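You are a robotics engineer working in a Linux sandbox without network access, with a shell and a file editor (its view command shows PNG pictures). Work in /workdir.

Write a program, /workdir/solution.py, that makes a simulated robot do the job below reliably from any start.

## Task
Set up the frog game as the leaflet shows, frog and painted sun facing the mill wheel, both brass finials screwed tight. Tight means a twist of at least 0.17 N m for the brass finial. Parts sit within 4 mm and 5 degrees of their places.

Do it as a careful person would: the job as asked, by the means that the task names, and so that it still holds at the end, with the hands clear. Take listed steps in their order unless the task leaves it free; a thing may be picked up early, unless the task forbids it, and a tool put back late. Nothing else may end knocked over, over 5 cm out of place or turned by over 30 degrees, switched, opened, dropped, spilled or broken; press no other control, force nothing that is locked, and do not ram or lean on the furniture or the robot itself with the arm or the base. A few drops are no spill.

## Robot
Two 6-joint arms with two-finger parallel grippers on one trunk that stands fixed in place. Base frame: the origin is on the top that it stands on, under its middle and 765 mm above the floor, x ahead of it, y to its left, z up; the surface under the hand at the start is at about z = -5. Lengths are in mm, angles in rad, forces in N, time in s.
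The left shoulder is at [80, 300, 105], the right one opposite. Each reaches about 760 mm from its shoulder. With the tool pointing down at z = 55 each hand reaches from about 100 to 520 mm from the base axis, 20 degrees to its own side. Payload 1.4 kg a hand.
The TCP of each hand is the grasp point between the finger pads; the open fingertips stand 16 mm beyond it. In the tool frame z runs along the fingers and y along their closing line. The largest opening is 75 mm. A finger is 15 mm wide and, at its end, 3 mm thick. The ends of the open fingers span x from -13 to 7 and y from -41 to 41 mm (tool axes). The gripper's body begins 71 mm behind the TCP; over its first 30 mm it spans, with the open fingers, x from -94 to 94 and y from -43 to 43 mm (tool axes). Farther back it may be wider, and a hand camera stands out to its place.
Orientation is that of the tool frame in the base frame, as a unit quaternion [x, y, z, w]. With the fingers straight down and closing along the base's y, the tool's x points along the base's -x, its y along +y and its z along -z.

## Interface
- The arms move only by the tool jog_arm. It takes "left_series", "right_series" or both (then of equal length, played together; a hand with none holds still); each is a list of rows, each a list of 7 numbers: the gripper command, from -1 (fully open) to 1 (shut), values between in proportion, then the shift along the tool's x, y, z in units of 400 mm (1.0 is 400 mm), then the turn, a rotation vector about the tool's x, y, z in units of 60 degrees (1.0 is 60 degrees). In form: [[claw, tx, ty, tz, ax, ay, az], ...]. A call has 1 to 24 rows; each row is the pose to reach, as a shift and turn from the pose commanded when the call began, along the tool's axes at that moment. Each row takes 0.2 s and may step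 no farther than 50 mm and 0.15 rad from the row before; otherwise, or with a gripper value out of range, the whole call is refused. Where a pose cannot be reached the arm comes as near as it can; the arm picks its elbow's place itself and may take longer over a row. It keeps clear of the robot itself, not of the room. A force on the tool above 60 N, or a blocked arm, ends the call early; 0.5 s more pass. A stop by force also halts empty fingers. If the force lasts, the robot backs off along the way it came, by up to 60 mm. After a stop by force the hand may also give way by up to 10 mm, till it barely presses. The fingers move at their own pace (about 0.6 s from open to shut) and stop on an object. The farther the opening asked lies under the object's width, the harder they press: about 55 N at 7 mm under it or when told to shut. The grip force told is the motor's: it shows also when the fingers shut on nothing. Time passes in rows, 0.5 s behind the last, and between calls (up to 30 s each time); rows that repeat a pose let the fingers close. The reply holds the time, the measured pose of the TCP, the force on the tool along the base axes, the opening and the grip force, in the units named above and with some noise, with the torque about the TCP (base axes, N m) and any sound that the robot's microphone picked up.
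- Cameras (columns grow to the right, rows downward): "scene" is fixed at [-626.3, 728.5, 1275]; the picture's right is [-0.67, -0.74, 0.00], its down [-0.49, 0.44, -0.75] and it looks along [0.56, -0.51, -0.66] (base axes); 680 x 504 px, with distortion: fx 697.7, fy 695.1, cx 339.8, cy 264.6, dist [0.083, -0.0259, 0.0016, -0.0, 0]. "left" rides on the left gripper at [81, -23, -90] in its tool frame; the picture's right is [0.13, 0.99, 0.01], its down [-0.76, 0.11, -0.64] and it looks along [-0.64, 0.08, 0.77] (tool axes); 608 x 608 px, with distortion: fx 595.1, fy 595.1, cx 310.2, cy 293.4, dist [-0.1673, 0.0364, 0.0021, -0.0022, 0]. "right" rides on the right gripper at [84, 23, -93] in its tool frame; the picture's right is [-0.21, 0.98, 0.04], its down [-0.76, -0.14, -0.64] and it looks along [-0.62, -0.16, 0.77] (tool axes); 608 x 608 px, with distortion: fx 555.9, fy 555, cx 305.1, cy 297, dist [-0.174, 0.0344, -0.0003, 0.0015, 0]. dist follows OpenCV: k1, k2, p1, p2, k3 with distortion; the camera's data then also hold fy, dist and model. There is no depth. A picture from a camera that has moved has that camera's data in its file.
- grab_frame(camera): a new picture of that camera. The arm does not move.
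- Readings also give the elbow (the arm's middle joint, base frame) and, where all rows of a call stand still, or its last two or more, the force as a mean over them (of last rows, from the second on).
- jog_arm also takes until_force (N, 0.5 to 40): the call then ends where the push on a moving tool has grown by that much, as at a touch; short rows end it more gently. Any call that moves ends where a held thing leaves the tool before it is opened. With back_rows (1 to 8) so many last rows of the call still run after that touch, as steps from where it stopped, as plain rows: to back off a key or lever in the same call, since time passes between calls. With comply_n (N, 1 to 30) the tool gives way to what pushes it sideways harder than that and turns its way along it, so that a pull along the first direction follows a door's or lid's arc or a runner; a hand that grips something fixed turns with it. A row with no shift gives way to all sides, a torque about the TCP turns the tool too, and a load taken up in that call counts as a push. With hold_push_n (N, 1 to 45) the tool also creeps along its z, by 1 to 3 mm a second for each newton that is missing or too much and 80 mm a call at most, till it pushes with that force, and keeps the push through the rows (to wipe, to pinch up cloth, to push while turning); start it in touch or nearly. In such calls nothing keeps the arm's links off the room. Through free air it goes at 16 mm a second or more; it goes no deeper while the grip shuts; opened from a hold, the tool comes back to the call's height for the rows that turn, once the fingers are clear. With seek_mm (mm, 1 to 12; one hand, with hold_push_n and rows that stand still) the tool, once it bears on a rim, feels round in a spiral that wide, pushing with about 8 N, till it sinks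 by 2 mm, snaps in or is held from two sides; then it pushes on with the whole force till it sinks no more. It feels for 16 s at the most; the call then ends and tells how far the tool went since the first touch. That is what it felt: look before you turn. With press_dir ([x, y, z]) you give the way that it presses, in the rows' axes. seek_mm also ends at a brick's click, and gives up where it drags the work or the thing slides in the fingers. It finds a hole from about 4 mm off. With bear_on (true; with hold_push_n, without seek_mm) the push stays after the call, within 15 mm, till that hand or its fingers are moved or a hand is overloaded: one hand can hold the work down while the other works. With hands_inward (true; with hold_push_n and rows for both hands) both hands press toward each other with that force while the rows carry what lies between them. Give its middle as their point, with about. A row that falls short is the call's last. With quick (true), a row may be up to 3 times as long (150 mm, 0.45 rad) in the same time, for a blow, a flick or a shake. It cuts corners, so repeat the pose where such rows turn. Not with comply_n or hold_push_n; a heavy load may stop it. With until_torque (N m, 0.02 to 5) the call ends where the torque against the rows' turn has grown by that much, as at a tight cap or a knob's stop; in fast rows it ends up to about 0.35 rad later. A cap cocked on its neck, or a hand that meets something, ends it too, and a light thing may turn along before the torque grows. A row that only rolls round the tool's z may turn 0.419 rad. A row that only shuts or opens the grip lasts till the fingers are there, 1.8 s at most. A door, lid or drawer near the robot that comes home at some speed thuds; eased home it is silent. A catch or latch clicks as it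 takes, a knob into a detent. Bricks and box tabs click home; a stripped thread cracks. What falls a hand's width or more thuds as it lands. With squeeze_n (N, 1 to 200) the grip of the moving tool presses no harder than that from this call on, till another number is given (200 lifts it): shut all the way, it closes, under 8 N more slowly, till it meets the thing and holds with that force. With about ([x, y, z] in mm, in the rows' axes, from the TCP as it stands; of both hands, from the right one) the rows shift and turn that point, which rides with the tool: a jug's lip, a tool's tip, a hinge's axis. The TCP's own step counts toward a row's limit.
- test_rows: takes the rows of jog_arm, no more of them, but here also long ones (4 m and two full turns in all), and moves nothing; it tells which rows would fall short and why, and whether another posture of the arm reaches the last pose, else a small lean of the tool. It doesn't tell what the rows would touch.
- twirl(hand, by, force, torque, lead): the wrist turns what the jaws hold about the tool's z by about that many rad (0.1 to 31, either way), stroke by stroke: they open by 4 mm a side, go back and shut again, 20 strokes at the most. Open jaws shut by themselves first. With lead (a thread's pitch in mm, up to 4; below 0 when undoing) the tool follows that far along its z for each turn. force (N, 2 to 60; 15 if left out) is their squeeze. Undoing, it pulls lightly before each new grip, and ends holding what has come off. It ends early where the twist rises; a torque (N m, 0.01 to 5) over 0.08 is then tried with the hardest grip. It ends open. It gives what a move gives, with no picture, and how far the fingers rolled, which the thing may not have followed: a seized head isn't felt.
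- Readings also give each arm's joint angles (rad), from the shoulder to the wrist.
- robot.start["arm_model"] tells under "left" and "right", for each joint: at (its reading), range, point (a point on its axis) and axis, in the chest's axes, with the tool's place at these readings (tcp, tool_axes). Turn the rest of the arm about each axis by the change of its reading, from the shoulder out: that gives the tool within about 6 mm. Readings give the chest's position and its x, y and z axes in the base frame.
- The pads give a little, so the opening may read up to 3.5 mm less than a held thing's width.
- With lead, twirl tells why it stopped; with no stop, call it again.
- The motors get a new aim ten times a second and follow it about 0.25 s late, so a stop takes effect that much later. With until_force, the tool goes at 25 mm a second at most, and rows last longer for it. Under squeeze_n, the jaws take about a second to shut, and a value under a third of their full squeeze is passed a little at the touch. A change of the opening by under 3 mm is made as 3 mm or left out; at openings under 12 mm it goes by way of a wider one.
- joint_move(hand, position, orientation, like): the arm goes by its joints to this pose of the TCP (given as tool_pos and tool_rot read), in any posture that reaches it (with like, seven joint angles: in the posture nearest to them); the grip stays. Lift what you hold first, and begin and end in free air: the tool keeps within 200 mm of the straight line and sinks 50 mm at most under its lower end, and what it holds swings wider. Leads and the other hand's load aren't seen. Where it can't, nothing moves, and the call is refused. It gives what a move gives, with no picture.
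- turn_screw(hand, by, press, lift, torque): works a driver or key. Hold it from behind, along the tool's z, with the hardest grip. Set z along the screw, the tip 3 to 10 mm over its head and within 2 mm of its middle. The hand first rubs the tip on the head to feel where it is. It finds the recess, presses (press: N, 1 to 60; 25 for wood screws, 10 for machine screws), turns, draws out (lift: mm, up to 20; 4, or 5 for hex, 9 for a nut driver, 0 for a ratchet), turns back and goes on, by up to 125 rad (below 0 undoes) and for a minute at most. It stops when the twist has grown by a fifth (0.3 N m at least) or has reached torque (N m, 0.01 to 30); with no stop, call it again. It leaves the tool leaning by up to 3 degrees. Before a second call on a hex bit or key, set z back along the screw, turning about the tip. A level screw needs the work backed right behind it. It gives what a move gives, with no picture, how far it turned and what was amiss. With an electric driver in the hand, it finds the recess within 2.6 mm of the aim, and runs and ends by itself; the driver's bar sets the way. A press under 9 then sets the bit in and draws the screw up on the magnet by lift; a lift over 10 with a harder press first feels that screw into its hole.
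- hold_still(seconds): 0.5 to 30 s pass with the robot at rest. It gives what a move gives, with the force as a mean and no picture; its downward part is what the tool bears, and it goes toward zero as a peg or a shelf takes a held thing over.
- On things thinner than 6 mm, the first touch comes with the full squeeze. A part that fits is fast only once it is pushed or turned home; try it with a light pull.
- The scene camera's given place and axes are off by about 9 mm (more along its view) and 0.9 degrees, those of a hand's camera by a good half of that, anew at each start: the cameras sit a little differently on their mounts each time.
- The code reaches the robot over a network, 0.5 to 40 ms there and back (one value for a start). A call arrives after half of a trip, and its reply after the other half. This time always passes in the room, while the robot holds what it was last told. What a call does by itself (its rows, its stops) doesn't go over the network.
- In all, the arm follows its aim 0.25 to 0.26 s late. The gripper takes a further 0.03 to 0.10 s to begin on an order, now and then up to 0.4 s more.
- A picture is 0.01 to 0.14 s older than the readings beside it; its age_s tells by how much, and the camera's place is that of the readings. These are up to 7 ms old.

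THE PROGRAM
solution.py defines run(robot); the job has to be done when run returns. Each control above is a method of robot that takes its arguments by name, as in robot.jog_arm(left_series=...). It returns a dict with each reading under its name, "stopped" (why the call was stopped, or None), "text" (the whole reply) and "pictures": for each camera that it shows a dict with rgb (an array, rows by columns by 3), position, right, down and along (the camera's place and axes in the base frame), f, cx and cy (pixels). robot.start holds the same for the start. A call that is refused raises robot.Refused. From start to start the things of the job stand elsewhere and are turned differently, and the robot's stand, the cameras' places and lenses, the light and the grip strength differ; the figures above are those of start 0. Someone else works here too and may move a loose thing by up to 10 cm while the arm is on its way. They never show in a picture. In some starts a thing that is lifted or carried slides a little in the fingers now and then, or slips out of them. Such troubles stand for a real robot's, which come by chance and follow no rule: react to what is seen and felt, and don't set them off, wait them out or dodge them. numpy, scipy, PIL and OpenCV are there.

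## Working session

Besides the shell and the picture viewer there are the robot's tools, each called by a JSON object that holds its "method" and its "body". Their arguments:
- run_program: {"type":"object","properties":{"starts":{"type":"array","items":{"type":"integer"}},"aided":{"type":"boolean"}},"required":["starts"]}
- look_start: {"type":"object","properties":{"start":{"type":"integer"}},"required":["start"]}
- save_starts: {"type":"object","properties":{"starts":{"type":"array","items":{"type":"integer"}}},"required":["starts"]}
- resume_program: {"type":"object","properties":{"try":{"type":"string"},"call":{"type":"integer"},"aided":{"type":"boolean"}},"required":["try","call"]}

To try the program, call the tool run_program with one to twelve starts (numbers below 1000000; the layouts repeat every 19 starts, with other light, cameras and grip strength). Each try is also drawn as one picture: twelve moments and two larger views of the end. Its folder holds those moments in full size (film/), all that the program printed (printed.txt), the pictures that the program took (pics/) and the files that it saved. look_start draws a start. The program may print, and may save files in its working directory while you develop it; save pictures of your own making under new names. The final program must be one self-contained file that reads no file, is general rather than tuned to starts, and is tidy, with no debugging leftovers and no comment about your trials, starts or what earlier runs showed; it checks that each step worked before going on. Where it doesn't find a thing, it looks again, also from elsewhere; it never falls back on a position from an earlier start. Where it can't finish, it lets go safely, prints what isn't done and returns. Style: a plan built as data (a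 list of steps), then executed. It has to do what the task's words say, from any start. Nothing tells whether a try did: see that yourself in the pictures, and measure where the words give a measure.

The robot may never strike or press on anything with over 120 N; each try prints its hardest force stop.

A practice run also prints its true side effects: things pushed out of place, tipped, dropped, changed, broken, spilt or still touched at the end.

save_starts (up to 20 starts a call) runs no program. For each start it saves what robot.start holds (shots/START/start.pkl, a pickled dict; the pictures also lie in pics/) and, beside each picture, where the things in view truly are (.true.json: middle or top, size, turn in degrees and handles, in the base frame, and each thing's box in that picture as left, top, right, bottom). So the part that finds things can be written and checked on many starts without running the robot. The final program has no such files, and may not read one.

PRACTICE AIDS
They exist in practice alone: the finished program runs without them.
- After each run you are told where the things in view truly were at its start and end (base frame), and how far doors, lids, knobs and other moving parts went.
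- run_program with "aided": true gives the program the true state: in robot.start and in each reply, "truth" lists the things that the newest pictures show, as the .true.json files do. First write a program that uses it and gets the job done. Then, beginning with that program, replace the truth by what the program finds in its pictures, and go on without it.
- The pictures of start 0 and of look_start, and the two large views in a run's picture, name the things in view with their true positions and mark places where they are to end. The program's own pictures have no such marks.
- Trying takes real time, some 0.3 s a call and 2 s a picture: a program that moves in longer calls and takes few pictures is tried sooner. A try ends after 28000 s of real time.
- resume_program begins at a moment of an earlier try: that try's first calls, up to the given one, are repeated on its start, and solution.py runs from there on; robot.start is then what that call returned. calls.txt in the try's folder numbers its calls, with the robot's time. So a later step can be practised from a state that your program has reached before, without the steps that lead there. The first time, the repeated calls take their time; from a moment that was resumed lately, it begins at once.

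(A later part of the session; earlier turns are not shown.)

```bash
cd /workdir && for d in runs/056_*; do echo == $d; grep -A25 'step 8' $d/log.txt | cut -c1-170; done; sed -n 274,342p src/h_fit.py
```

```text
== runs/056_start106
264 ## step 8
274  examine panel 0.84 1393.23 (0.50 0.00) 1.22
274  move 3.31 0
279  take panel 6 0.91 382.92 [0.7 -0.4 0.1]
281   shut 5.20 [-0.8 -0.2 -0.6]
283   unwedged [0.1 0.1 0.2 0.2 0.2 0.2 0.2 0.2] [-0.5 0.5 4.2] [0.2 -0.2 0.1]
284   lift 0 [-1.5 0.4 -5.0]
285   bare [-1.6 0.0 -7.7] 5.20
286   weight 0.74 5.20
== runs/056_start114
283 ## step 8
295  examine panel 0.85 1435.82 (1.72 0.00) 1.44
295  move 3.09 0
298  take panel 6 0.80 215.22 [-0.3 -0.0 0.9]
300   shut 5.30 [0.6 -1.4 0.1]
301   unwedged [0.5 0.5 0.4 0.3 0.1 -0.2 -0.3 -0.3] [-14.1 -2.9 -5.1] [1.4 -6.0 -0.0]
302   lift 0 [-1.0 -1.4 -7.2]
303   bare [-1.6 -1.0 -2.9] 5.30
304   weight 0.75 5.30
== runs/056_start125
266 ## step 8
277  examine panel 0.88 1472.02 (0.22 0.00) 0.44
277  move 3.32 0
282  take panel 6 0.93 503.48 [0.4 -0.4 0.2]
284   shut 5.50 [0.4 0.5 -1.7]
286   unwedged [0.1 0.1 0.2 0.2 0.2 0.2 0.2 0.2] [-0.4 -0.1 3.1] [0.1 -0.1 0.1]
287   lift 0 [-1.0 -0.3 -4.7]
288   bare [-1.6 0.2 -4.7] 5.50
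289   weight 0.99 5.50
== runs/056_start133
265 ## step 8
276  examine panel 0.87 1383.00 (0.59 0.00) 0.82
276  move 3.11 0
280  take panel 6 0.83 163.38 [-0.2 0.1 0.5]
282   shut 5.40 [-0.0 -0.4 -0.9]
283   unwedged [0.5 0.4 0.3 0.2 0.0 -0.2 -0.3 -0.4] [-13.1 -1.9 -7.6] [1.3 -6.0 -0.3]
284   lift 0 [-3.1 -0.1 -10.2]
285   bare [-0.9 -0.6 -3.4] 5.20
286   weight 0.96 5.20
288 ! None ['the right upper arm leant on something, up to 5 N']
== runs/056_start87
267 ## step 8
277  examine panel 0.89 1333.29 (0.57 0.00) 0.49
277  move 3.32 0
281  take panel 6 0.95 298.84 [-0.1 -0.5 -0.0]
283   shut 5.40 [1.8 1.1 -1.6]
285   unwedged [0.1 0.1 0.1 0.2 0.2 0.2 0.2 0.2] [0.8 -0.4 2.2] [0.1 0.4 0.1]
286   lift 0 [-2.0 -1.6 -5.0]
287   bare [-1.7 0.0 -7.8] 5.40
288   weight 1.12 5.40
== runs/056_start95
259 ## step 8
270  examine panel 0.79 1226.98 (0.42 0.00) 1.48
270  move 3.10 0
274  take panel 6 0.73 167.53 [-0.1 -0.7 0.3]
276   shut 5.40 [-0.2 0.7 -2.4]
277   unwedged [0.5 0.4 0.3 0.2 0.0 -0.2 -0.3 -0.4] [-14.6 -0.0 -6.8] [1.3 -6.0 -0.2]
278   lift 0 [-0.3 -0.5 -6.9]
279   bare [-0.9 -0.6 -3.1] 5.40
280   weight 0.51 5.40
282 ! None ['the right upper arm leant on something, up to 5 N']
    def erect_panel(self, seat, lean):
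        """Stands the leaning panel up between the loosened fingers, and lets it down the grooves in a light grip."""
        arm, along = self.right, (self.cabinet.pose @ seat)[:3, 0]
        rising = [(angle, np.interp(angle, (12, 40), (93, 96))) for angle in np.linspace(lean / DEG, 12, 8)]
        sinking = [(8, 90), (2, 84), (-4, 78), (-4, 70), (-2, 50), (-2, -3)]
        arm.load, arm.burden = None, 0.0
        arm.glide([self.holding(seat @ leaning(lean, rising[0][1]))])
        arm.held = arm.held @ shift(0, 0, max(0, apply(inv(arm.held), PAD * Z)[2] - PANEL_GRIP - 2))
        tools = [self.holding(seat @ leaning(angle * DEG, height)) for angle, height in rising + sinking]
        twisted = max(arm.least_turn(tool, apply(tool, PAD * Z), -along) for tool in tools)
        tools = [about(apply(tool, PAD * Z), turn(along, -twisted * min(1, k / 7))) @ tool for k, tool in enumerate(tools)]
        arm.grip(12 + 17 * np.sin(twisted))
        arm.glide(tools[:8], 5.0, 2)
        arm.grip(0, squeeze_n=4)
        trace('  erect', twisted / DEG, arm.width, arm.tool[:3, 3] - tools[7][:3, 3])
        if arm.width > 3:
            arm.glide(tools[8:], 7.0)
        trace('  slid', arm.width, arm.tool[:3, 3] - tools[-1][:3, 3])
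        self.let_go(36)

    def strokes(self, knob):
        """Poses of the tool against a finial's knob at a point, clockwise over the widest angle in easy reach."""
        arm, best = self.right, []
        yaws = np.arctan2(*(knob - arm.base)[1::-1]) + np.arange(72, -73, -4) * DEG
        for pitch in np.arange(44, 70, 4) * DEG:
            tools = np.array([tool_rot(yaw, pitch) @ shift(0, 0, -PAD) for yaw in yaws])
            joints, room = arm.solve(shift(knob) @ tools)
            free = (room > 0.06) & (joints[:, 2] > min(0.85, joints[:, 2].max() - 0.28))
            free[free] = self.room.clearance(arm, joints[free], KNOB_WIDTH + 10, self.room.of("finial")) > 3
            runs = [[k for k, _ in run] for clear, run in itertools.groupby(enumerate(free), lambda f: f[1]) if clear]
            best = max([best] + [tools[run][max(0, len(run) - 31) // 2:][:31] for run in runs], key=len)
        if len(best) < 6:
            raise Trouble("the hand has no room to turn the finial")
        return best

    def lag(self):
        """How far the right hand is held back from turning clockwise."""
        return -rotvec(self.right.commanded @ inv(self.right.read))[2]

    def set_on_stud(self, seat):
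        self.enter(seat @ shift(0, 0, STUD), np.zeros(3), self.post_at(seat), 1.0)
        self.let_go(KNOB_WIDTH + 12)

    def screw_down(self, finial, seat):
        """Turns a finial down its stud, stroke by stroke, till it withstands a firm twist."""
        arm, lowest = self.right, apply(self.cabinet.pose @ seat, KNOB * Z)
        finial.pose = shift(*lowest[:2], finial.pose[2, 3])
        stroke = self.strokes(apply(finial.pose, KNOB * Z))
        tools, asides, place = finial.pose @ shift(KNOB * Z) @ stroke, np.zeros(2), len(stroke) // 2
        arm.set_width(KNOB_WIDTH + 14)
        self.travel_to(arm, tools[place] @ shift(0, 0, -APPROACH))
        arm.glide([tools[place]], 9.0)
        try:
            for count in range(10 * 90 // len(stroke)):
                arm.glide(tools[place::-1], 44.0, 1)
                arm.grip(0, squeeze_n=18)
                asides[0] += 0.6 * self.side_pull(tools[0])
                arm.glide(shift(-3 * Z) @ tools, 32.0, 1)
                asides[1] += 0.6 * self.side_pull(tools[-1])
                trace('  stroke', len(tools), arm.width, self.lag() / DEG, apply(arm.tool, PAD * Z) - lowest, asides)
                if (count % 4 == 3 or self.lag() > 0.9 * DEG) and self.tighten(tools):
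                    return
                arm.grip(KNOB_WIDTH + 10)
                finial.pose[2, 3] = max(finial.pose[2, 3] - THREAD_PITCH * len(stroke) / 90, lowest[2] - KNOB)
                tools = finial.pose @ shift(KNOB * Z) @ stroke @ [shift(y * Y) for y in np.linspace(*asides, len(stroke))]
                place = np.argmin([gap(arm.tool, tool)[1] for tool in tools])
            raise Trouble("the finial does not go tight")
        finally:
            self.let_go(KNOB_WIDTH + 12)
```

```bash
cd /workdir && grep -H "leant" runs/05*/log.txt | cut -c1-170; sed -n 276,290p runs/056_start95/calls.txt | cut -c1-250; cat src/a_base.py src/d_arm.py
```

```text
runs/051_start90/log.txt:205 ! None ['the right forearm leant on something, up to 15 N']
runs/051_start90/log.txt:206 ! None ['the right forearm leant on something, up to 13 N']
runs/052_start90/log.txt:203 ! None ['the right forearm leant on something, up to 16 N']
runs/052_start90/log.txt:the right forearm leant on something, up to 16 N
runs/052_start90/log.txt:203 ## leant
runs/052_start90/log.txt:204 ! None ['the right forearm leant on something, up to 13 N']
runs/052_start90/log.txt:205 ! None ['the right forearm leant on something, up to 12 N']
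runs/052_start90/log.txt:207 ! None ['the right forearm leant on something, up to 11 N']
runs/052_start90/log.txt:208 ! None ['the right forearm leant on something, up to 11 N']
runs/052_start90/log.txt:210 ! None ['the right forearm leant on something, up to 11 N']
runs/052_start90/log.txt:211 ! None ['the right forearm leant on something, up to 11 N']
runs/052_start90/log.txt:213 ! None ['the right forearm leant on something, up to 11 N']
runs/052_start90/log.txt:215 ! None ['the right forearm leant on something, up to 12 N']
runs/056_start133/log.txt:288 ! None ['the right upper arm leant on something, up to 5 N']
runs/056_start95/log.txt:282 ! None ['the right upper arm leant on something, up to 5 N']
276 603.0 s jog_arm
277 606.4 s jog_arm
278 608.6 s jog_arm
279 611.1 s jog_arm
280 613.7 s jog_arm
281 618.5 s jog_arm
282 621.9 s jog_arm
283 626.6 s jog_arm
284 629.5 s jog_arm
285 629.5 s grab_frame
"""Sets up the frog game in the leaflet's order.

Lengths are in mm, angles in rad, poses are 4 x 4 matrices.  The cabinet's frame has its
origin in the middle of the green top, x away from the robot and z up.
"""
import contextlib
import copy
import functools
import itertools
from dataclasses import dataclass, field

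import cv2
import numpy as np
from scipy.optimize import least_squares
from scipy.sparse.csgraph import dijkstra
from scipy.spatial import ConvexHull
from scipy.spatial.distance import cdist
from scipy.spatial.transform import Rotation

X, Y, Z = np.eye(3)
DEG = np.pi / 180


class Trouble(Exception):
    """A step could not be done as planned."""


class Lost(Trouble):
    """A part is not where it was thought to be."""

    def __init__(self, thing, why):
        super().__init__(f"the {thing.kind.name} {why}")
        self.thing = thing


# ---------------------------------------------------------------- poses

def frame(rot=None, pos=(0, 0, 0)):
    pose = np.eye(4)
    if rot is not None:
        pose[:3, :3] = rot
    pose[:3, 3] = pos
    return pose


def shift(*pos):
    return frame(None, np.ravel(pos))


def turn(axis, angle=1.0):
    return frame(cv2.Rodrigues(np.asarray(axis, float) * angle)[0])


def twist(v):
    """The pose of a shift v[:3] and a rotation vector v[3:]."""
    return frame(cv2.Rodrigues(np.array(v[3:6], float))[0], v[:3])


def rotvec(pose):
    return Rotation.from_matrix(pose[..., :3, :3]).as_rotvec()


def inv(pose):
    out = np.array(pose)
    out[..., :3, :3] = np.swapaxes(pose[..., :3, :3], -1, -2)
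    out[..., :3, 3] = -(out[..., :3, :3] @ pose[..., :3, 3:])[..., 0]
    return out


def apply(pose, points):
    return np.asarray(points, float) @ pose[:3, :3].T + pose[:3, 3]


def about(point, pose):
    """The motion `pose`, carried out about `point`."""
    return shift(point) @ pose @ shift(-np.asarray(point))


def unit(v):
    return v / (np.linalg.norm(v, axis=-1, keepdims=True) + 1e-12)


def gap(a, b):
    """Distance and angle between two poses."""
    return np.linalg.norm(a[:3, 3] - b[:3, 3]), np.linalg.norm(rotvec(inv(a) @ b))


def in_steps(poses, far, angle):
    """The poses after the first, with more between them wherever a step would be longer than given."""
    steps = []
    for a, b in zip(poses, poses[1:]):
        count = int(np.divide(gap(a, b), (far, angle)).max()) + 1
        steps += [frame((a @ turn(rotvec(inv(a) @ b), u))[:3, :3], a[:3, 3] + u * (b[:3, 3] - a[:3, 3]))
                  for u in np.arange(1, count + 1) / count]
    return steps


def heading(pose):
    return np.arctan2(pose[1, 0], pose[0, 0])


def tool_rot(yaw, pitch, roll=0.0):
    """A tool that points down, pitched toward the direction `yaw`."""
    return turn(Z, yaw) @ turn(Y, np.pi - pitch) @ turn(Z, roll)


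def spins(axis, angles):
    """Rotations about the axis 0, 1 or 2 for a whole array of angles."""
    out = np.tile(np.eye(4), np.shape(angles) + (1, 1))
    i, j = (axis + 1) % 3, (axis + 2) % 3
    out[..., i, i] = out[..., j, j] = np.cos(angles)
    out[..., j, i] = np.sin(angles)
    out[..., i, j] = -np.sin(angles)
    return out


# ---------------------------------------------------------------- the arms

UPPER_ARM, FOREARM, WRIST_LINK = 264.06, np.array([-60.0, 0, 245.0]), 74.0
TCP_FROM_WRIST, CAMERA_MIDDLE = np.array([44.0, 0, 166.25]), -11.0 * Z
LINK_MASSES = (1.4, 1.0, 0.45, 1.1)
FRICTION_LAG = np.array([0.11, 0.17, 0.14, 0.10, 0.15, 0.19]) * DEG
BACKLASH = np.array([0.1, 0.02, 0.02, 0.01, 0.04, 0.02]) * DEG
PLAY_TORQUE = np.array([1, 0.5, 0.5, 0.1, 0.05, 0.03])
STIFFNESS = np.array([80, 80, 80, 10, 10, 10]) * 1000.0
WIGGLE = np.outer([1, -0.85, 0.7, -0.6, 0.5, -0.4, 0.3, -0.2, 0.1, 0], [0.45, 0.5, -0.5, -0.5, 0.5, 0.5]) * DEG


class Arm:
    """One arm: its kinematics, the errors of its readings, and its moves.

    Joints are counted alike for both arms: yaw, shoulder, elbow, wrist pitch, wrist yaw, roll.
    `motors` are joint angles as read; `joints` are the true ones.  `load` is the thing in the
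    fingers, `held` its pose on the tool and `burden` its weight.
    """

    def __init__(self, robot, name):
        self.robot, self.name = robot, name
        start, used = robot.start, [0, 1, 3, 4, 5, 6]
        model = start["arm_model"][name]
        self.side = 1 if name == "left" else -1
        self.signs = np.array([-self.side, 1, 1, 1, -self.side, -self.side])
        self.zero = np.array([0, 0, 0, 0, np.pi / 2, 0])
        self.range = np.sort((np.array(model["range"])[used] - self.zero[:, None]) * self.signs[:, None])
        self.base = np.array([*model["point"][0][:2], start["chest position"][2]])
        self.stand = shift(self.base)
        self.offset, self.sag, self.play = np.zeros(6), np.zeros(6), np.zeros(6)
        self.lash, self.droop = np.zeros(6), np.zeros(6)
        self.motors = None
        self.claw = -1.0
        self.load, self.held, self.burden = None, np.eye(4), 0.0
        self.note(start)
        self.commanded = self.read
        self.told_mount = inv(self.read) @ View(start["pictures"][name]).told
        self.mount = self.told_mount
        self.camera_solid = Solid([apply(self.mount, block((-14, 14), (-14, 14), (-26, 2))),
                                   np.vstack([apply(self.mount, block((-4, 4), (-8, 0), [-20])),
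                                              block([-10], (-4, 4), (-150, -140))])], 10)

    def links(self, joints):
        """Poses of the shoulder, elbow, wrist pitch joint, wrist and tool."""
        q = np.asarray(joints, float)
        shoulder = self.stand @ spins(2, q[..., 0]) @ shift(20, 0, 0) @ spins(1, q[..., 1])
        elbow = shoulder @ shift(0, 0, UPPER_ARM) @ spins(1, q[..., 2])
        pitch = elbow @ shift(FOREARM) @ spins(1, q[..., 3])
        wrist = pitch @ shift(0, 0, WRIST_LINK) @ spins(0, q[..., 4])
        return shoulder, elbow, pitch, wrist, wrist @ spins(2, q[..., 5]) @ shift(TCP_FROM_WRIST)

    def forward(self, joints):
        return self.links(joints)[-1]

    def solve(self, poses):
        """Joints for tool poses, and how far (rad) they stay within the limits; below 0 is out of reach."""
        poses = inv(self.stand) @ np.asarray(poses)
        wrist = poses[..., :3, 3] - poses[..., :3, :3] @ TCP_FROM_WRIST
        yaw, radius = np.arctan2(wrist[..., 1], wrist[..., 0]), np.hypot(wrist[..., 0], wrist[..., 1])
        rot = spins(2, -yaw) @ poses
        pitch = np.arctan2(rot[..., 0, 2], rot[..., 2, 2]) % (2 * np.pi)
        out = radius - 20 - WRIST_LINK * np.sin(pitch)
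        up = wrist[..., 2] - WRIST_LINK * np.cos(pitch)
        fore = np.linalg.norm(FOREARM)
        cos = (out ** 2 + up ** 2 - UPPER_ARM ** 2 - fore ** 2) / (2 * UPPER_ARM * fore)
        bend = np.arccos(np.clip(cos, -1, 1))
        shoulder = np.arctan2(out, up) - np.arctan2(fore * np.sin(bend), UPPER_ARM + fore * np.cos(bend))
        elbow = bend + np.arctan2(-FOREARM[0], FOREARM[2])
        joints = np.stack([yaw, shoulder, elbow, pitch - shoulder - elbow, -np.arcsin(np.clip(rot[..., 1, 2], -1, 1)),
                           np.arctan2(rot[..., 1, 0], rot[..., 1, 1])], -1)
        motors = joints - self.offset
        room = np.minimum(motors - self.range[:, 0], self.range[:, 1] - motors).min(-1)
        return joints, np.min([room, np.where(cos < 1, bend - 0.2, 0.8 - cos), (radius - 60) / 300], 0)

    def camera_room(self, joints):
        """How much nearer the robot would let the hand's camera come to the arm's foot and upper arm."""
        shoulder, *_, tool = self.links(joints - self.offset)
        camera = tool @ self.told_mount @ shift(CAMERA_MIDDLE)
        foot, upper = ((inv(link) @ camera)[..., :3, 3] for link in (self.stand, shoulder))
        return np.minimum(np.linalg.norm(foot - foot[..., 2:].clip(None, 0) * Z, axis=-1) - 95,
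                          np.linalg.norm(upper - upper[..., 2:].clip(0, UPPER_ARM) * Z, axis=-1) - 80)

    def least_turn(self, tool, point, axis):
        """The least angle by which a tool pose must be turned about an axis through a point to come within reach."""
        angles = np.arange(56) * DEG
        return angles[self.solve([about(point, turn(axis, a)) @ tool for a in angles])[1].clip(None, 0.05).argmax()]

    def motors_at(self, reading):
        return self.solve(self.stand @ shift(-self.base) @ reading)[0]

    def reading_at(self, motors):
        return shift(self.base) @ inv(self.stand) @ self.forward(motors)

    def loads(self, joints):
        """The torque that gravity puts on each joint, in N m."""
        shoulder, elbow, pitch, wrist, tool = self.links(joints)
        p = [f[..., :3, 3] for f in (shoulder, elbow, pitch, wrist, tool)]
        middles = [(p[0] + p[1]) / 2, (p[1] + p[2]) / 2, 0.3 * p[2] + 0.7 * p[3], 0.8 * p[3] + 0.2 * p[4]]
        axes = [shoulder[..., :3, 1]] * 3 + [wrist[..., :3, 0], tool[..., :3, 2]]
        torques = [np.zeros(p[0].shape[:-1])]
        for axis, k in zip(axes, (0, 1, 2, 3, 3)):
            lever = sum(m * (c - p[k]) for m, c in zip(LINK_MASSES[k:], middles[k:]))
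            torques.append((np.cross(lever, -9.81e-3 * Z) * axis).sum(-1))
        return np.stack(torques, -1)

    def errors(self, joints, lash):
        loads = self.loads(joints)
        return self.offset + self.sag * loads + self.play * np.tanh(loads / PLAY_TORQUE) - BACKLASH * lash

    def true_joints(self, motors, lash):
        return motors + self.errors(motors + self.offset, lash)

    def motor_joints(self, joints, lash):
        return joints - self.errors(joints, lash)

    @property
    def joints(self):
        return self.true_joints(self.motors, self.lash)

    @property
    def tool(self):
        return self.forward(self.joints)

    def note(self, reply):
        """Takes in the readings of a reply."""
        self.read = frame(Rotation.from_quat(reply[self.name + "_tool_rot"]).as_matrix(),
                          reply[self.name + "_tool_pos"])
        self.width = reply[self.name + "_width"]
        self.force = np.array(reply[self.name + "_wrist_force"])
        self.torque = np.array(reply[self.name + "_ft_torque"])
        self.moved_to(self.motors_at(self.read))
        if self.load:
            self.load.pose = self.tool @ self.held

    def moved_to(self, motors):
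        if self.motors is not None:
            self.lash = np.clip(self.lash + (motors - self.motors) / (0.12 * DEG), -1, 1)
        self.motors = motors

    def picture(self):
        view = View(self.robot.grab_frame(camera=self.name)["pictures"][self.name], self)
        self.moved_to(self.motors_at(view.told @ inv(self.told_mount)))
        view.joints, view.lash, view.width = self.motors, self.lash, self.width
        view.pose = self.tool @ self.mount
        view.screens = [(gripper_solid(round(self.width)), self.tool, 1.0)]
        return view

    def yielding(self, joints, force):
        """How far the joints' commands must lead for the middle of the load to be pushed with a force."""
        shoulder, elbow, pitch, wrist, tool = self.links(joints)
        point = tool @ self.held @ [*(self.load.kind.solid.middle if self.load else (0, 0, 0)), 1]
        hinges = [(self.stand, 2), (shoulder, 1), (elbow, 1), (pitch, 1), (wrist, 0), (wrist, 2)]
        return np.stack([np.cross(f[..., :3, k], (point - f[..., 3])[..., :3]) @ force for f, k in hinges], -1) / STIFFNESS

    def commands(self, joints, lash, lead, push):
        """The poses to command for true joints, so that the load is borne and pushed with a force."""
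        motors = self.motor_joints(joints, lash) + self.yielding(joints, self.burden * Z + push) + self.droop + lead
        return self.reading_at(np.clip(motors, self.range[:, 0] + 0.004, self.range[:, 1] - 0.004))

    def send(self, poses, **options):
        """Sends commanded poses as rows."""
        poses = in_steps([self.commanded, *poses], 48, 0.145)
        while True:
            rows, origin = [], inv(self.commanded)
            for pose in poses[:20]:
                step = origin @ pose
                if rows and np.linalg.norm(rotvec(step)) > 2.4:
                    break
                rows.append([float(v) for v in (self.claw, *step[:3, 3] / 400, *rotvec(step) / (60 * DEG))])
            try:
                reply = self.robot.jog_arm(**{self.name + "_series": rows}, **options)
            except self.robot.Refused as refusal:
                raise Trouble(f"a move is refused ({refusal})") from refusal
            self.note(reply)
            self.cut_short = bool(reply["stopped"]) or "out of reach" in reply["text"]
            self.commanded = self.read if self.cut_short else poses[len(rows) - 1]
            poses = poses[len(rows):]
            if self.load and self.claw == 1 and (self.width < 2 or "left the tool" in str(reply["stopped"])):
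                raise Lost(self.load, "has slipped out of the fingers")
            if self.cut_short or not poses:
                return

    def follow(self, path, pace=40.0, rest=0, push=0.0):
        """Moves through true joint angles, at most `pace` mm a row, and stands still for `rest` rows."""
        path = np.vstack([self.joints, path])
        dense = np.vstack([np.linspace(a, b, int(np.abs(b - a).max() / (pace / 4000)) + 2)[1:]
                           for a, b in zip(path, path[1:])])
        way = np.clip((dense - np.vstack([np.tile(path[0], (4, 1)), dense])[:len(dense)]) / (0.1 * DEG), -1, 1)
        aims, poses = self.commands(dense, way, FRICTION_LAG * way, push), [self.commanded]
        for aim, following in zip(aims, aims[1:]):
            far, angle = gap(poses[-1], following)
            if far > pace or angle > pace / 300:
                poses.append(aim)
        self.send(poses[1:] + [aims[-1]] * (1 + rest))

    def glide(self, tools, pace=12.0, rest=0, push=0.0):
        """Moves the tool in straight lines through poses."""
        joints, room = self.solve(in_steps([self.tool, *tools], 6, 0.04))
        if room.min() < -0.1:
            raise Trouble(f"a place is out of the {self.name} arm's reach")
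        self.follow(joints, pace, rest, push)

    def shake(self, goal, size=1.0, push=0.0):
        """Goes to a pose close by with a fading wiggle, which works the joints through their friction."""
        self.send(self.commands(self.solve(goal)[0], 0, size * WIGGLE, push))

    def weigh(self):
        """Learns the load's weight from how far it draws the joints from their commands."""
        self.shake(self.tool)
        per_newton = self.yielding(self.joints, Z)
        self.burden = max(0, (self.motors_at(self.commanded) - self.motors) @ per_newton / (per_newton @ per_newton))

    def trim(self, goal, point, gains):
        """Shifts later commands by shares of what a point on the tool misses at `goal`.  Gives the miss."""
        miss, askew = apply(goal, point) - apply(self.tool, point), rotvec(goal @ inv(self.tool))
        askew *= max(0, 1 - 0.3 * DEG / (np.linalg.norm(askew) + 1e-9)) * gains[0]
        better = shift(miss * gains) @ about(apply(goal, point), turn(askew)) @ goal
        self.droop = np.clip(self.droop + self.solve(better)[0] - self.solve(goal)[0], -0.1, 0.1)
        return miss

    def settle(self, goal, point=(0, 0, 0), within=0.5, tries=4):
        """Brings a point on the tool to rest where `goal` puts it."""
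        for _ in range(tries):
            self.shake(goal)
            miss = self.trim(goal, point, np.full(3, 0.7))
            if np.linalg.norm(miss * [1, 1, 0.4]) < within:
                break

    def relax(self):
        """Takes the command back to where the tool is, so that it pushes on nothing."""
        self.droop, self.burden = np.zeros(6), 0.0
        self.send([self.read])

    def set_width(self, width):
        self.claw = float(np.clip(1 - 2 * width / OPEN_WIDTH, -1, 1))

    def grip(self, width, **options):
        self.set_width(width)
        self.send([self.commanded], **options)


def sight_fingers(arm, views):
    """Finds where the camera sits against the fingers, which stay sharp in a mean of pictures."""
    mean = copy.copy(views[0])
    mean.rgb, mean.screens = np.mean([v.rgb for v in views], 0, np.float32), []
    vars(mean).pop("grain", None)
    mean.pose = mount = arm.told_mount
    rot, spread = mount[:3, :3], np.diag([7, 7, 7, 0.4 * DEG, 0.4 * DEG, 0.4 * DEG])
    doubt = np.block([[rot, np.cross(mount[:3, 3], rot.T).T], [np.zeros((3, 3)), rot]]) @ spread
    fit = max((fit_solid([mean], gripper_solid(round(mean.width)), np.eye(4), doubt, (), (30, 20, 12, 8, 5, 3, 2, 2),
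                         0.01, shift(rot @ off)) for off in block(range(-18, 19, 6), range(-18, 19, 6), (-11, 0, 11))),
              key=lambda f: f.score)
    trace('fingers', arm.name, fit.score, fit.pose[:3, 3], rotvec(fit.pose) / DEG)
    arm.finger_mount, arm.mount_doubt = mount, spread
    if fit.score > 0.35:
        arm.finger_mount = inv(fit.pose) @ mount
        arm.mount_doubt = spread @ np.linalg.cholesky(4 * np.linalg.inv(fit.info) + np.diag([0.003] * 3 + [0.1] * 3))
    arm.mount = arm.finger_mount


def calibrate(arms, views, cabinet):
    """Fits the arms' errors and the cabinet's pose to the views that show it.  Gives how far each misses it."""
    usual = np.array([np.zeros(6), [0, 0.03, 0.06, 0.2, 0.5, 0.1], [0, 0.25, 0.1, 0.11, 0.11, 0.04]]) * DEG
    doubt = np.array([[0.7, 0.5, 0.5, 4, 4, 4], [0, 0.015, 0.06, 0.12, 0.3, 0.3], [0, 0.07, 0, 0.07, 0.04, 0.03]]) * DEG
    chest, showing = np.mean([arm.base for arm in arms], 0), [view for view in views if view.on_cabinet is not None]

    def adopt(v):
        for arm, w in zip(arms, v[6:].reshape(len(arms), 27)):
            arm.offset, arm.sag, arm.play = usual + doubt * w[:18].reshape(3, 6)
            arm.stand = about(chest, turn([0.2 * v[4], 1.5 * v[5], 0], DEG)) @ shift(arm.base + w[18:21])
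            arm.mount = arm.finger_mount @ twist(arm.mount_doubt @ w[21:])
        return shift(cabinet.pose[:3, 3] + 100 * v[:3]) @ turn(Z, heading(cabinet.pose) + v[3])

    def misses(v):
        placed, out = adopt(v), [v]
        for arm in arms:
            own = [(view.joints, view.lash, inv(view.on_cabinet)) for view in showing if view.arm is arm]
            if own:
                motors, lash, seen = (np.array(column) for column in zip(*own))
                miss = inv(placed) @ arm.forward(arm.true_joints(motors, lash)) @ arm.mount @ seen
                miss = np.c_[miss[:, :3, 3] / 0.5, rotvec(miss) / (0.1 * DEG)]
                out.append((miss / (1 + (miss ** 2).mean(1, keepdims=True) / 4) ** 0.4).ravel())
        return np.concatenate(out)

    cabinet.pose = adopt(least_squares(misses, np.zeros(6 + 27 * len(arms)), max_nfev=60).x)
    for view in views:
        tool = view.arm.forward(view.arm.true_joints(view.joints, view.lash))
        view.pose, view.screens[0] = tool @ view.arm.mount, (view.screens[0][0], tool, 1.0)
    return np.array([gap(view.pose @ inv(view.on_cabinet), cabinet.pose)[0] for view in showing])
```

```bash
cd /workdir && cat src/e_room.py
```

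```text
# ---------------------------------------------------------------- keeping clear

OFF_LIMITS = [[(-60, -55, -20), (55, 55, 900)], [(475, 175, -20), (900, 900, 230)], [(560, 90, -20), (900, 900, 230)],
              [(300, 345, -20), (900, 900, 600)], [(370, 290, -20), (900, 900, 600)], [(30, -410, -20), (130, -190, 8)]]
UNSEEN_TABLE = [[(-100, -900, -20), (900, -400, 90)], [(200, -400, -20), (900, 230, 90)],
                [(170, -200, -20), (900, 220, 155)], [(510, -900, -20), (900, 900, 290)]]
UNSEEN_ROUND_CABINET = [[(-600, -650, -60), (400, 650, 23)], [(-280, 110, -60), (120, 430, 98)],
                        [(130, -480, -60), (400, 60, 233)]]
BEHIND_CABINET = [[(150, 150, -60), (400, 450, 15)]]
APPROACH, TILE, HAND_BALLS = 36.0, 40.0, slice(3, -14)
DIRECT_LIMIT, STOP_COST = 3.0, 1.5
FOLDED = np.array([-0.65, 1.8, 1.4])
LOOKING = np.array([tool_rot(*angles) for angles in itertools.product(
    np.arange(-180, 180, 15) * DEG, np.arange(0, 71, 14) * DEG, np.arange(-110, 111, 22) * DEG)])


@dataclass(eq=False)
class Thing:
    kind: Kind
    pose: np.ndarray
    seat: np.ndarray = None

    @property
    def middle(self):
        return apply(self.pose, self.kind.solid.middle)

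    @property
    def rests(self):
        """The ways in which it can lie, each as near to its present pose as its symmetry allows."""
        return np.array([max((rest @ twin for twin in self.kind.twins), key=lambda r: r[2, :3] @ self.pose[2, :3])
                         for rest in self.kind.rests[:self.kind.stable]])


@dataclass
class Pick:
    """A way to take a grip: the fingers come askew, so that the thing turns as they shut, and with room to spare."""
    skew: np.ndarray
    spare: int
    cost: float


@dataclass
class Move:
    """A grip on a thing, and the pose to bring it to: the goal of this number, or a stop if there is none."""
    grip: np.ndarray
    width: int
    pick: Pick
    pose: np.ndarray
    goal: int
    cost: float


PICKS = [Pick(np.eye(4), 12, 0), Pick(np.eye(4), 7, 0.5)] + sorted(
    (Pick(about(PAD * Z, turn([x, 0, z], 10 * DEG)), 14 + 3 * (abs(x) + abs(z)), 1.2 * (x * x + z * z) ** 0.6)
     for x in range(-2, 3) for z in range(-2, 3) if 0 < abs(x) + abs(z) < 4), key=lambda pick: pick.cost)


def box_distance(points, bounds):
    out = np.maximum(bounds[0] - points, points - bounds[1])
    return np.linalg.norm(out.clip(0), axis=-1) + out.max(-1).clip(None, 0)


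def arm_balls(arm, joints, width, laden):
    """Centres and radii of balls that fill the hand's camera, the gripper with its load, and the arm's links."""
    shoulder, elbow, pitch, wrist, tool = arm.links(joints)
    camera = apply(arm.mount, CAMERA_MIDDLE)
    balls = [[(*(u * camera + (1 - u) * np.array([-10, 0, -110])), r) for u, r in ((0.3, 16), (0.65, 16), (1, 23))],
             gripper_balls(width)]
    if laden and arm.load:
        balls.append(np.c_[apply(arm.held, arm.load.kind.balls[:, :3]), arm.load.kind.balls[:, 3]])
    chain = [(tool, np.vstack(balls)), (pitch, [(-68, 0, 74, 40), (-62, 0, 52, 37), (0, 0, 0, 42), (0, 0, 40, 40)]),
             (elbow, [(-60, 0, z, 40) for z in range(0, 241, 48)]),
             (shoulder, [(0, 0, z, 48) for z in range(104, 265, 53)])]
    centres = [np.asarray(b)[:, :3] @ np.swapaxes(f[..., :3, :3], -1, -2) + f[..., None, :3, 3] for f, b in chain]
    return np.concatenate(centres, -2).astype(np.float32), np.concatenate([np.asarray(b)[:, 3] for _, b in chain])


class Room:
    """What is known to stand on the table.

    `haunts` are the places where a missing thing may stand, and `shunned` the poses of the tool at which
    the present step has failed.
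    """

    FAR = 40.0

    def __init__(self, arms):
        self.arms = arms
        self.things, self.haunts, self.shunned = [], [], []
        self.keep_out(np.eye(4), UNSEEN_TABLE)
        self.table = 0.0
        self.random = np.random.default_rng(0)

    def keep_out(self, pose, boxes):
        """Sets the zones that the arms stay out of, beside those that are always off limits."""
        self.zones = [(np.eye(4), np.array(b)) for b in OFF_LIMITS] + [(pose, np.array(b)) for b in boxes]

    def of(self, name):
        return [t for t in self.things if t.kind.name == name]

    def screens(self, point, skip=()):
        """The things that may hide something at a point."""
        return [(t.kind.solid, t.pose, 0.7) for t in self.things
                if t not in skip and np.linalg.norm(t.middle - point) < 60 + 2.5 * t.kind.solid.radius]

    def level(self, points):
        """The height of whatever bears a thing that lies at each of the points."""
        points = np.asarray(points)
        height = np.full(points.shape[:-1], self.table)
        for thing in self.things:
            if thing.kind.name in BEARERS:
                over = (np.abs(apply(inv(thing.pose), points)[..., :2]) < thing.kind.bounds[0, 1, :2]).all(-1)
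                height = np.where(over, np.maximum(height, thing.pose[2, 3]), height)
        return height

    def by_board(self, point):
        """Whether a point is on the board or close beside it."""
        return any(box_distance(apply(inv(board.pose), point), board.kind.bounds[0]) < 55 for board in self.of("board"))

    def jammed(self, thing):
        """Whether a thing is a fork that stands crosswise in a holder of the board."""
        return thing.kind.name == "fork" and any(
            np.linalg.norm(pose[:3, 3] - FORK_HOLDERS, axis=1).min() < 16 and pose[2, 2] > 0.95 and abs(pose[0, 0]) < 0.7
            for pose in (inv(board.pose) @ thing.pose for board in self.of("board")))

    def bare(self, eye, points):
        """Whether the points show from an eye past the big things."""
        return ~np.any([t.kind.solid.hides(apply(inv(t.pose), points), apply(inv(t.pose), eye))
                        for t in self.things if np.ptp(t.kind.solid.corners[:, 2]) > 60 < t.kind.solid.radius], 0)

    def spots(self, centre=(0, 0), radius=np.inf, step=TILE):
        """A grid of places on the table, within the right arm's reach, where a part could lie."""
        cabinet = self.of("cabinet")[0].pose
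        grid = block(np.arange(-420, 200, step), np.arange(-540, 500, step), [0])
        spots = apply(cabinet, grid[box_distance(grid, np.array(BEHIND_CABINET[0])) > 20])
        far = np.linalg.norm(spots[:, :2] - self.arms[0].base[:2], axis=1)
        spots = spots[(far > 110) & (far < 660) & (spots[:, 0] > -60) & (np.hypot(*(spots[:, :2] - centre[:2]).T) < radius)]
        return np.c_[spots[:, :2], self.level(spots)]

    def boxes(self, skip=()):
        held = [arm.load for arm in self.arms]
        return [(t.pose, b) for t in self.things + self.haunts if t not in [*skip, *held] for b in t.kind.bounds]

    def distance(self, points, radii, boxes):
        """How far balls stay from the boxes, up to FAR."""
        flat, reach = points.reshape(-1, 3), np.broadcast_to(radii, points.shape[:-1]).ravel()
        apart = np.full(len(flat), self.FAR, np.float32)
        low, high = flat.T - (reach + self.FAR), flat.T + (reach + self.FAR)
        least, most = low.min(1), high.max(1)
        for pose, bounds in boxes:
            corners = apply(pose, block(*bounds.T))
            a, b = corners.min(0), corners.max(0)
            if (a < most).all() and (b > least).all():
                near = np.flatnonzero(low[2] < b[2])
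                for k in (0, 1):
                    near = near[(low[k, near] < b[k]) & (high[k, near] > a[k])]
                apart[near] = np.minimum(apart[near], box_distance(apply(inv(pose), flat[near]), bounds) - reach[near])
        return apart.reshape(points.shape[:-1])

    def clearance(self, arm, joints, width=None, skip=()):
        """The least distance of the arm from everything else, for each row of joints.

        With a width, it is that of the empty hand opened so far, with the other arm out of the way.
        """
        joints = np.reshape(joints, (-1, 6))
        if not 0 < len(joints) <= 1000:
            return np.concatenate([[]] + [self.clearance(arm, joints[k:k + 1000], width, skip) for k in range(0, len(joints), 1000)])
        points, radii = arm_balls(arm, joints, round(width or arm.width), width is None)
        bulk = radii > 15
        apart = np.minimum(self.distance(points, radii, self.boxes(skip)), points[..., 2] - radii - self.table)
        apart[:, radii > 0] = apart[:, radii > 0].clip(None, self.distance(points[:, radii > 0], radii[radii > 0], self.zones))
        apart -= 4 * bulk
        hand = points[:, HAND_BALLS] - arm.base
        foot = np.maximum(np.hypot(hand[..., 0], hand[..., 1]) - 84, hand[..., 2] - 55) - radii[HAND_BALLS]
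        own = np.linalg.norm(points[:, :3, None] - points[:, None, -8:], axis=-1) - radii[:3, None] - radii[-8:]
        least = np.min([apart.min(1), foot.min(1), own.min((1, 2)) + 10, arm.camera_room(joints)], 0)
        for other in self.arms:
            if other is not arm and width is None:
                centres, sizes = arm_balls(other, other.joints, round(other.width), True)
                centres, sizes = np.vstack([centres, other.base]), np.r_[sizes, 70]
                near = (np.linalg.norm(centres[:, None] - points[:, 0], axis=-1) < 420).any(0)
                between_arms = cdist(points[near].reshape(-1, 3), centres) - sizes
                least[near] = np.minimum(least[near], (between_arms.min(1).reshape(-1, len(radii)) - radii).min(1) - 45)
        return least

    def route(self, arm, goal, margin, dead_ends):
        """Rows of joints from the present one to `goal`, with room to spare and round the dead ends, or None."""
        start = arm.joints
        ends = self.clearance(arm, [start, goal])
        end_points = arm.forward(np.array([start, goal]))[:, :3, 3]

        def free(a, b):
            way = np.linspace(a, b, int(effort(a, b) / 0.035) + 2)
            from_ends = np.linalg.norm(arm.forward(way)[:, None, :3, 3] - end_points, axis=-1)
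            needed = np.minimum(margin, (np.minimum(ends, margin) - 1.5 + 0.15 * from_ends).min(1))
            return all(effort(way, end).min() > 0.25 for end in dead_ends) and (self.clearance(arm, way) >= needed).all()

        def raised(joints):
            lifts = [arm.solve(shift(0, 0, up) @ arm.forward(joints)) for up in (40, 90)]
            fold = FOLDED - joints[1:4]
            bends = [(-0.15, 0, 0), (-0.35, 0, 0), (-0.3, -0.2, 0), (-0.6, 0, 0), (-0.4, 0.3, -0.3), fold / 2, fold]
            return [q for q, room in lifts if room > 0.02] + [
                np.clip(joints + [0, *bend, 0, 0], *(arm.range.T + arm.offset + [[0.03], [-0.03]])) for bend in bends]

        if free(start, goal):
            return [start, goal]
        around = (start + goal) / 2 + self.random.normal(size=(150, 6)) * [0.4, 0.35, 0.35, 0.4, 0.3, 0.5] - [0, 0.3, 0, 0, 0, 0]
        around = around[arm.solve(arm.forward(around))[1] > 0.05]
        nodes = np.vstack([raised(start), raised(goal), around])
        nodes = np.vstack([start, nodes[self.clearance(arm, nodes) > margin][:60], goal])
        lengths, checked = effort(nodes[:, None], nodes) + 0.15, {}
        lengths[0, -1] = np.inf
        for _ in range(500):
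            total, before = dijkstra(lengths, indices=0, return_predecessors=True)
            if not np.isfinite(total[-1]):
                break
            path = [len(nodes) - 1]
            while path[0]:
                path.insert(0, before[path[0]])
            for leg in zip(path, path[1:]):
                if leg not in checked:
                    checked[leg] = free(*nodes[list(leg)])
                if not checked[leg]:
                    lengths[leg] = np.inf
                    break
            else:
                return list(nodes[path])
        return None

    def in_sight(self, arm, eyes, point, skip=()):
        """For each eye, how much of what lies at a point is left in view by things and the other arm."""
        other, = (a for a in self.arms if a is not arm)
        spots = point + 8 * np.vstack([np.eye(3), -np.eye(3)[:2]])
        if other.load:
            outline = apply(other.load.pose, other.load.kind.balls[:, :3])
            far = np.linalg.norm((outline - point) * [1, 1, 2], axis=1)
            spots = self.random.permutation(outline[far < far.min() + 35])[:16]
        lines = spots[:, None] + np.linspace(0.25, 1, 18)[:, None, None, None] ** 2 * (eyes - spots[:, None])
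        centres, sizes = arm_balls(other, other.joints, round(other.width), False)
        apart = (cdist(lines.reshape(-1, 3), centres) - sizes).min(1).reshape(lines.shape[:-1])
        return (np.minimum(apart, self.distance(lines, 0.0, self.boxes(skip))).min(0) > 1).mean(0)

    def vantages(self, arm, point, distance, skip=(), steep=0.5):
        """Joints from which the hand's camera sees `point` just beyond the fingertips, the sides
        from which it then looks, and the share that is hidden."""
        rots = LOOKING.copy()
        sight = arm.mount[:3, 3] + distance * unit(np.array([0, 0, 50]) - arm.mount[:3, 3])
        rots[:, :3, 3] = point - rots[:, :3, :3] @ sight
        joints, room = arm.solve(rots)
        eyes = (rots @ arm.mount)[:, :3, 3]
        good = np.flatnonzero((room > 0.08) & (joints[:, 1] > -0.5) & (unit(eyes - point)[:, 2] > steep))
        good = good[::len(good) // 150 + 1]
        good = good[self.clearance(arm, joints[good]) > 22]
        hidden = 1 - self.in_sight(arm, eyes[good], point, skip) if len(good) else np.zeros(0)
        return joints[good], unit(eyes[good] - point), hidden

    # ------------------------------------------------------------ grips

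    @contextlib.contextmanager
    def trying(self, tool):
        """Leaves a pose of the tool shunned if the work at it ends in trouble."""
        self.shunned.append(tool)
        yield
        self.shunned.pop()

    def hand_costs(self, arm, thing, tools, opening, wanted):
        """The cost of bringing the hand through several poses (the first axis); infinite where it can't be done."""
        costs, opening = np.full(wanted.shape, np.inf), np.broadcast_to(opening, wanted.shape)[wanted]
        joints, room = arm.solve(np.array(tools)[:, wanted])
        room = room.min(0)
        own = np.where(room > 0.04, 0.06 / room.clip(0.02), np.inf)
        for width, stage in itertools.product(np.unique(opening), joints):
            left = np.isfinite(own) & (opening == width)
            clear = self.clearance(arm, stage[left], min(width, OPEN_WIDTH), [thing])
            own[left] += np.where(clear > -2, 0.7 / (1 + clear.clip(0)) ** 1.3 - 1.5 * clear.clip(None, 0), np.inf)
        costs[wanted] = own
        return costs

    def grip_costs(self, arm, thing, poses, above, wanted=True, pick=PICKS[0]):
        """The cost of each grip on a thing at each of some poses.

        The hand must be able to come and go along its fingers, and to hold the thing at the poses `above` that one.
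        """
        kind, poses = thing.kind, np.reshape(poses, (-1, 1, 4, 4))
        tools = poses @ kind.grips @ pick.skew
        stages = [tools @ shift(0, 0, -back) for back in (0, APPROACH / 2, APPROACH)]
        stages += [shift(0, 0, a) @ tools if np.isscalar(a) else poses @ a @ kind.grips for a in above]
        unlucky = sum(2 * np.exp(-(((tools - tool) / (0.4, 0.4, 0.4, 40)) ** 2).sum((-1, -2))) for tool in self.shunned)
        return unlucky + self.hand_costs(arm, thing, stages, kind.widths + pick.spare, wanted & (tools[..., 2, 2] < -0.1))

    def pick_costs(self, arm, thing):
        """The cost of each grip on a thing where it lies, and the best way to take that grip."""
        kind, costs = thing.kind, []
        for pick in PICKS:
            wanted = np.min(costs, 0) > pick.cost + 0.3 if costs else True
            costs.append(self.grip_costs(arm, thing, thing.pose, [kind.rise], wanted, pick)[0] + pick.cost)
            for k in np.flatnonzero(np.isfinite(costs[-1])):
                if not kind.admits(kind.grips[k] @ pick.skew, min(kind.widths[k] + pick.spare, OPEN_WIDTH) - 3):
                    costs[-1][k] = np.inf
        return np.min(costs, 0) + kind.costs, np.argmin(costs, 0)

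    def free_spots(self, arm, thing):
        """A few places in easy reach where a thing can be set down for a new grip."""
        cabinet, radius = self.of("cabinet")[0].pose, thing.kind.solid.radius
        spots = self.spots(step=20.0)
        spots = spots[(np.abs(apply(inv(cabinet), spots)[:, 1]) < 400) & (spots[:, 0] > 10) & (spots[:, 2] < self.table + 30)]
        flat = np.ptp(self.level(spots[:, None] + lathe((radius, 0), sides=12)), axis=1) < 1
        upright = [(pose, b) for pose, b in self.boxes([thing]) if apply(pose, block(*b.T))[:, 2].max() > self.table + 12]
        clear = self.distance(spots + 10 * Z, radius, self.zones + upright)
        costs = np.abs(np.linalg.norm(spots[:, :2] - arm.base[:2], axis=1) - 290) / 5 - clear.clip(None, 30)
        chosen = []
        for k in np.argsort(costs):
            if clear[k] > 3 and flat[k] and all(np.linalg.norm(spots[k] - s) > 90 for s in chosen):
                chosen.append(spots[k])
        return chosen

    def stops(self, arm, thing, rests, count):
        """Poses in which a thing could rest at a few free places."""
        return np.reshape([shift(spot) @ turn(Z, yaw * DEG) @ rest for spot in self.free_spots(arm, thing)[:count]
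                           for yaw in range(0, 360, 20) for rest in rests], (-1, 4, 4))

    def way_down(self, arm):
        """A pose of the tool that sets its load down at a free place, as it will stay if that can be done; or None."""
        for rests in (arm.load.rests, arm.load.kind.rests):
            tools = self.stops(arm, arm.load, rests, 3) @ inv(arm.held)
            stages = [tools, tools @ shift(0, 0, -APPROACH), shift(0, 0, arm.load.kind.rise) @ tools]
            costs = self.hand_costs(arm, arm.load, stages, round(arm.width) + 12, tools[:, 2, 2] < -0.1)
            if np.isfinite(costs).any():
                return tools[costs.argmin()]
        return None

    def next_move(self, arm, thing, goals, above):
        """The grip to take now, and the pose to bring the thing to: a goal, or a stop for a new grip; or None."""
        kind = thing.kind
        now, picks = self.pick_costs(arm, thing)
        if not np.isfinite(now).any():
            raise Trouble(f"the {kind.name} can't be gripped where it is")
        last = self.grip_costs(arm, thing, goals, above) + 4 * np.abs(goals[:, 2, 1:2])
        poses, total = goals, now + last
        upright_or_same = thing.rests[list({0, np.argmax(thing.rests[:, 2, :3] @ thing.pose[2, :3])})]
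        for limit, count, rests in ((DIRECT_LIMIT, 4, upright_or_same), (2 * DIRECT_LIMIT, 12, upright_or_same),
                                    (4 * DIRECT_LIMIT, 3, thing.rests)):
            if total.min() > limit and kind.small:
                stops = self.stops(arm, thing, rests, count)
                costs = np.vstack([self.grip_costs(arm, thing, some, [20]) for some in np.array_split(stops, count)])
                onward = STOP_COST + (costs + last.min(0) + kind.costs).min(1)
                for _ in range(2):
                    by_grip = (costs + onward[:, None]).min(0, initial=np.inf)
                    onward = np.minimum(onward, STOP_COST + (costs + by_grip + kind.costs).min(1))
                poses = np.concatenate([poses, stops])
                total = np.vstack([total, now + costs + onward[:, None]])
        if not np.isfinite(total.min()):
            return None
        pose, grip = np.unravel_index(total.argmin(), total.shape)
        return Move(kind.grips[grip], kind.widths[grip], PICKS[picks[grip]], poses[pose],
                    pose if pose < len(goals) else None, total.min())


def effort(a, b):
    return np.linalg.norm((a - b) * [1, 1, 0.8, 0.6, 0.5, 0.4], axis=-1)


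def stretch(joints):
    """How near the elbow is to straight, where the readings are least true."""
    return (1.05 - joints[..., 2]).clip(0)
```

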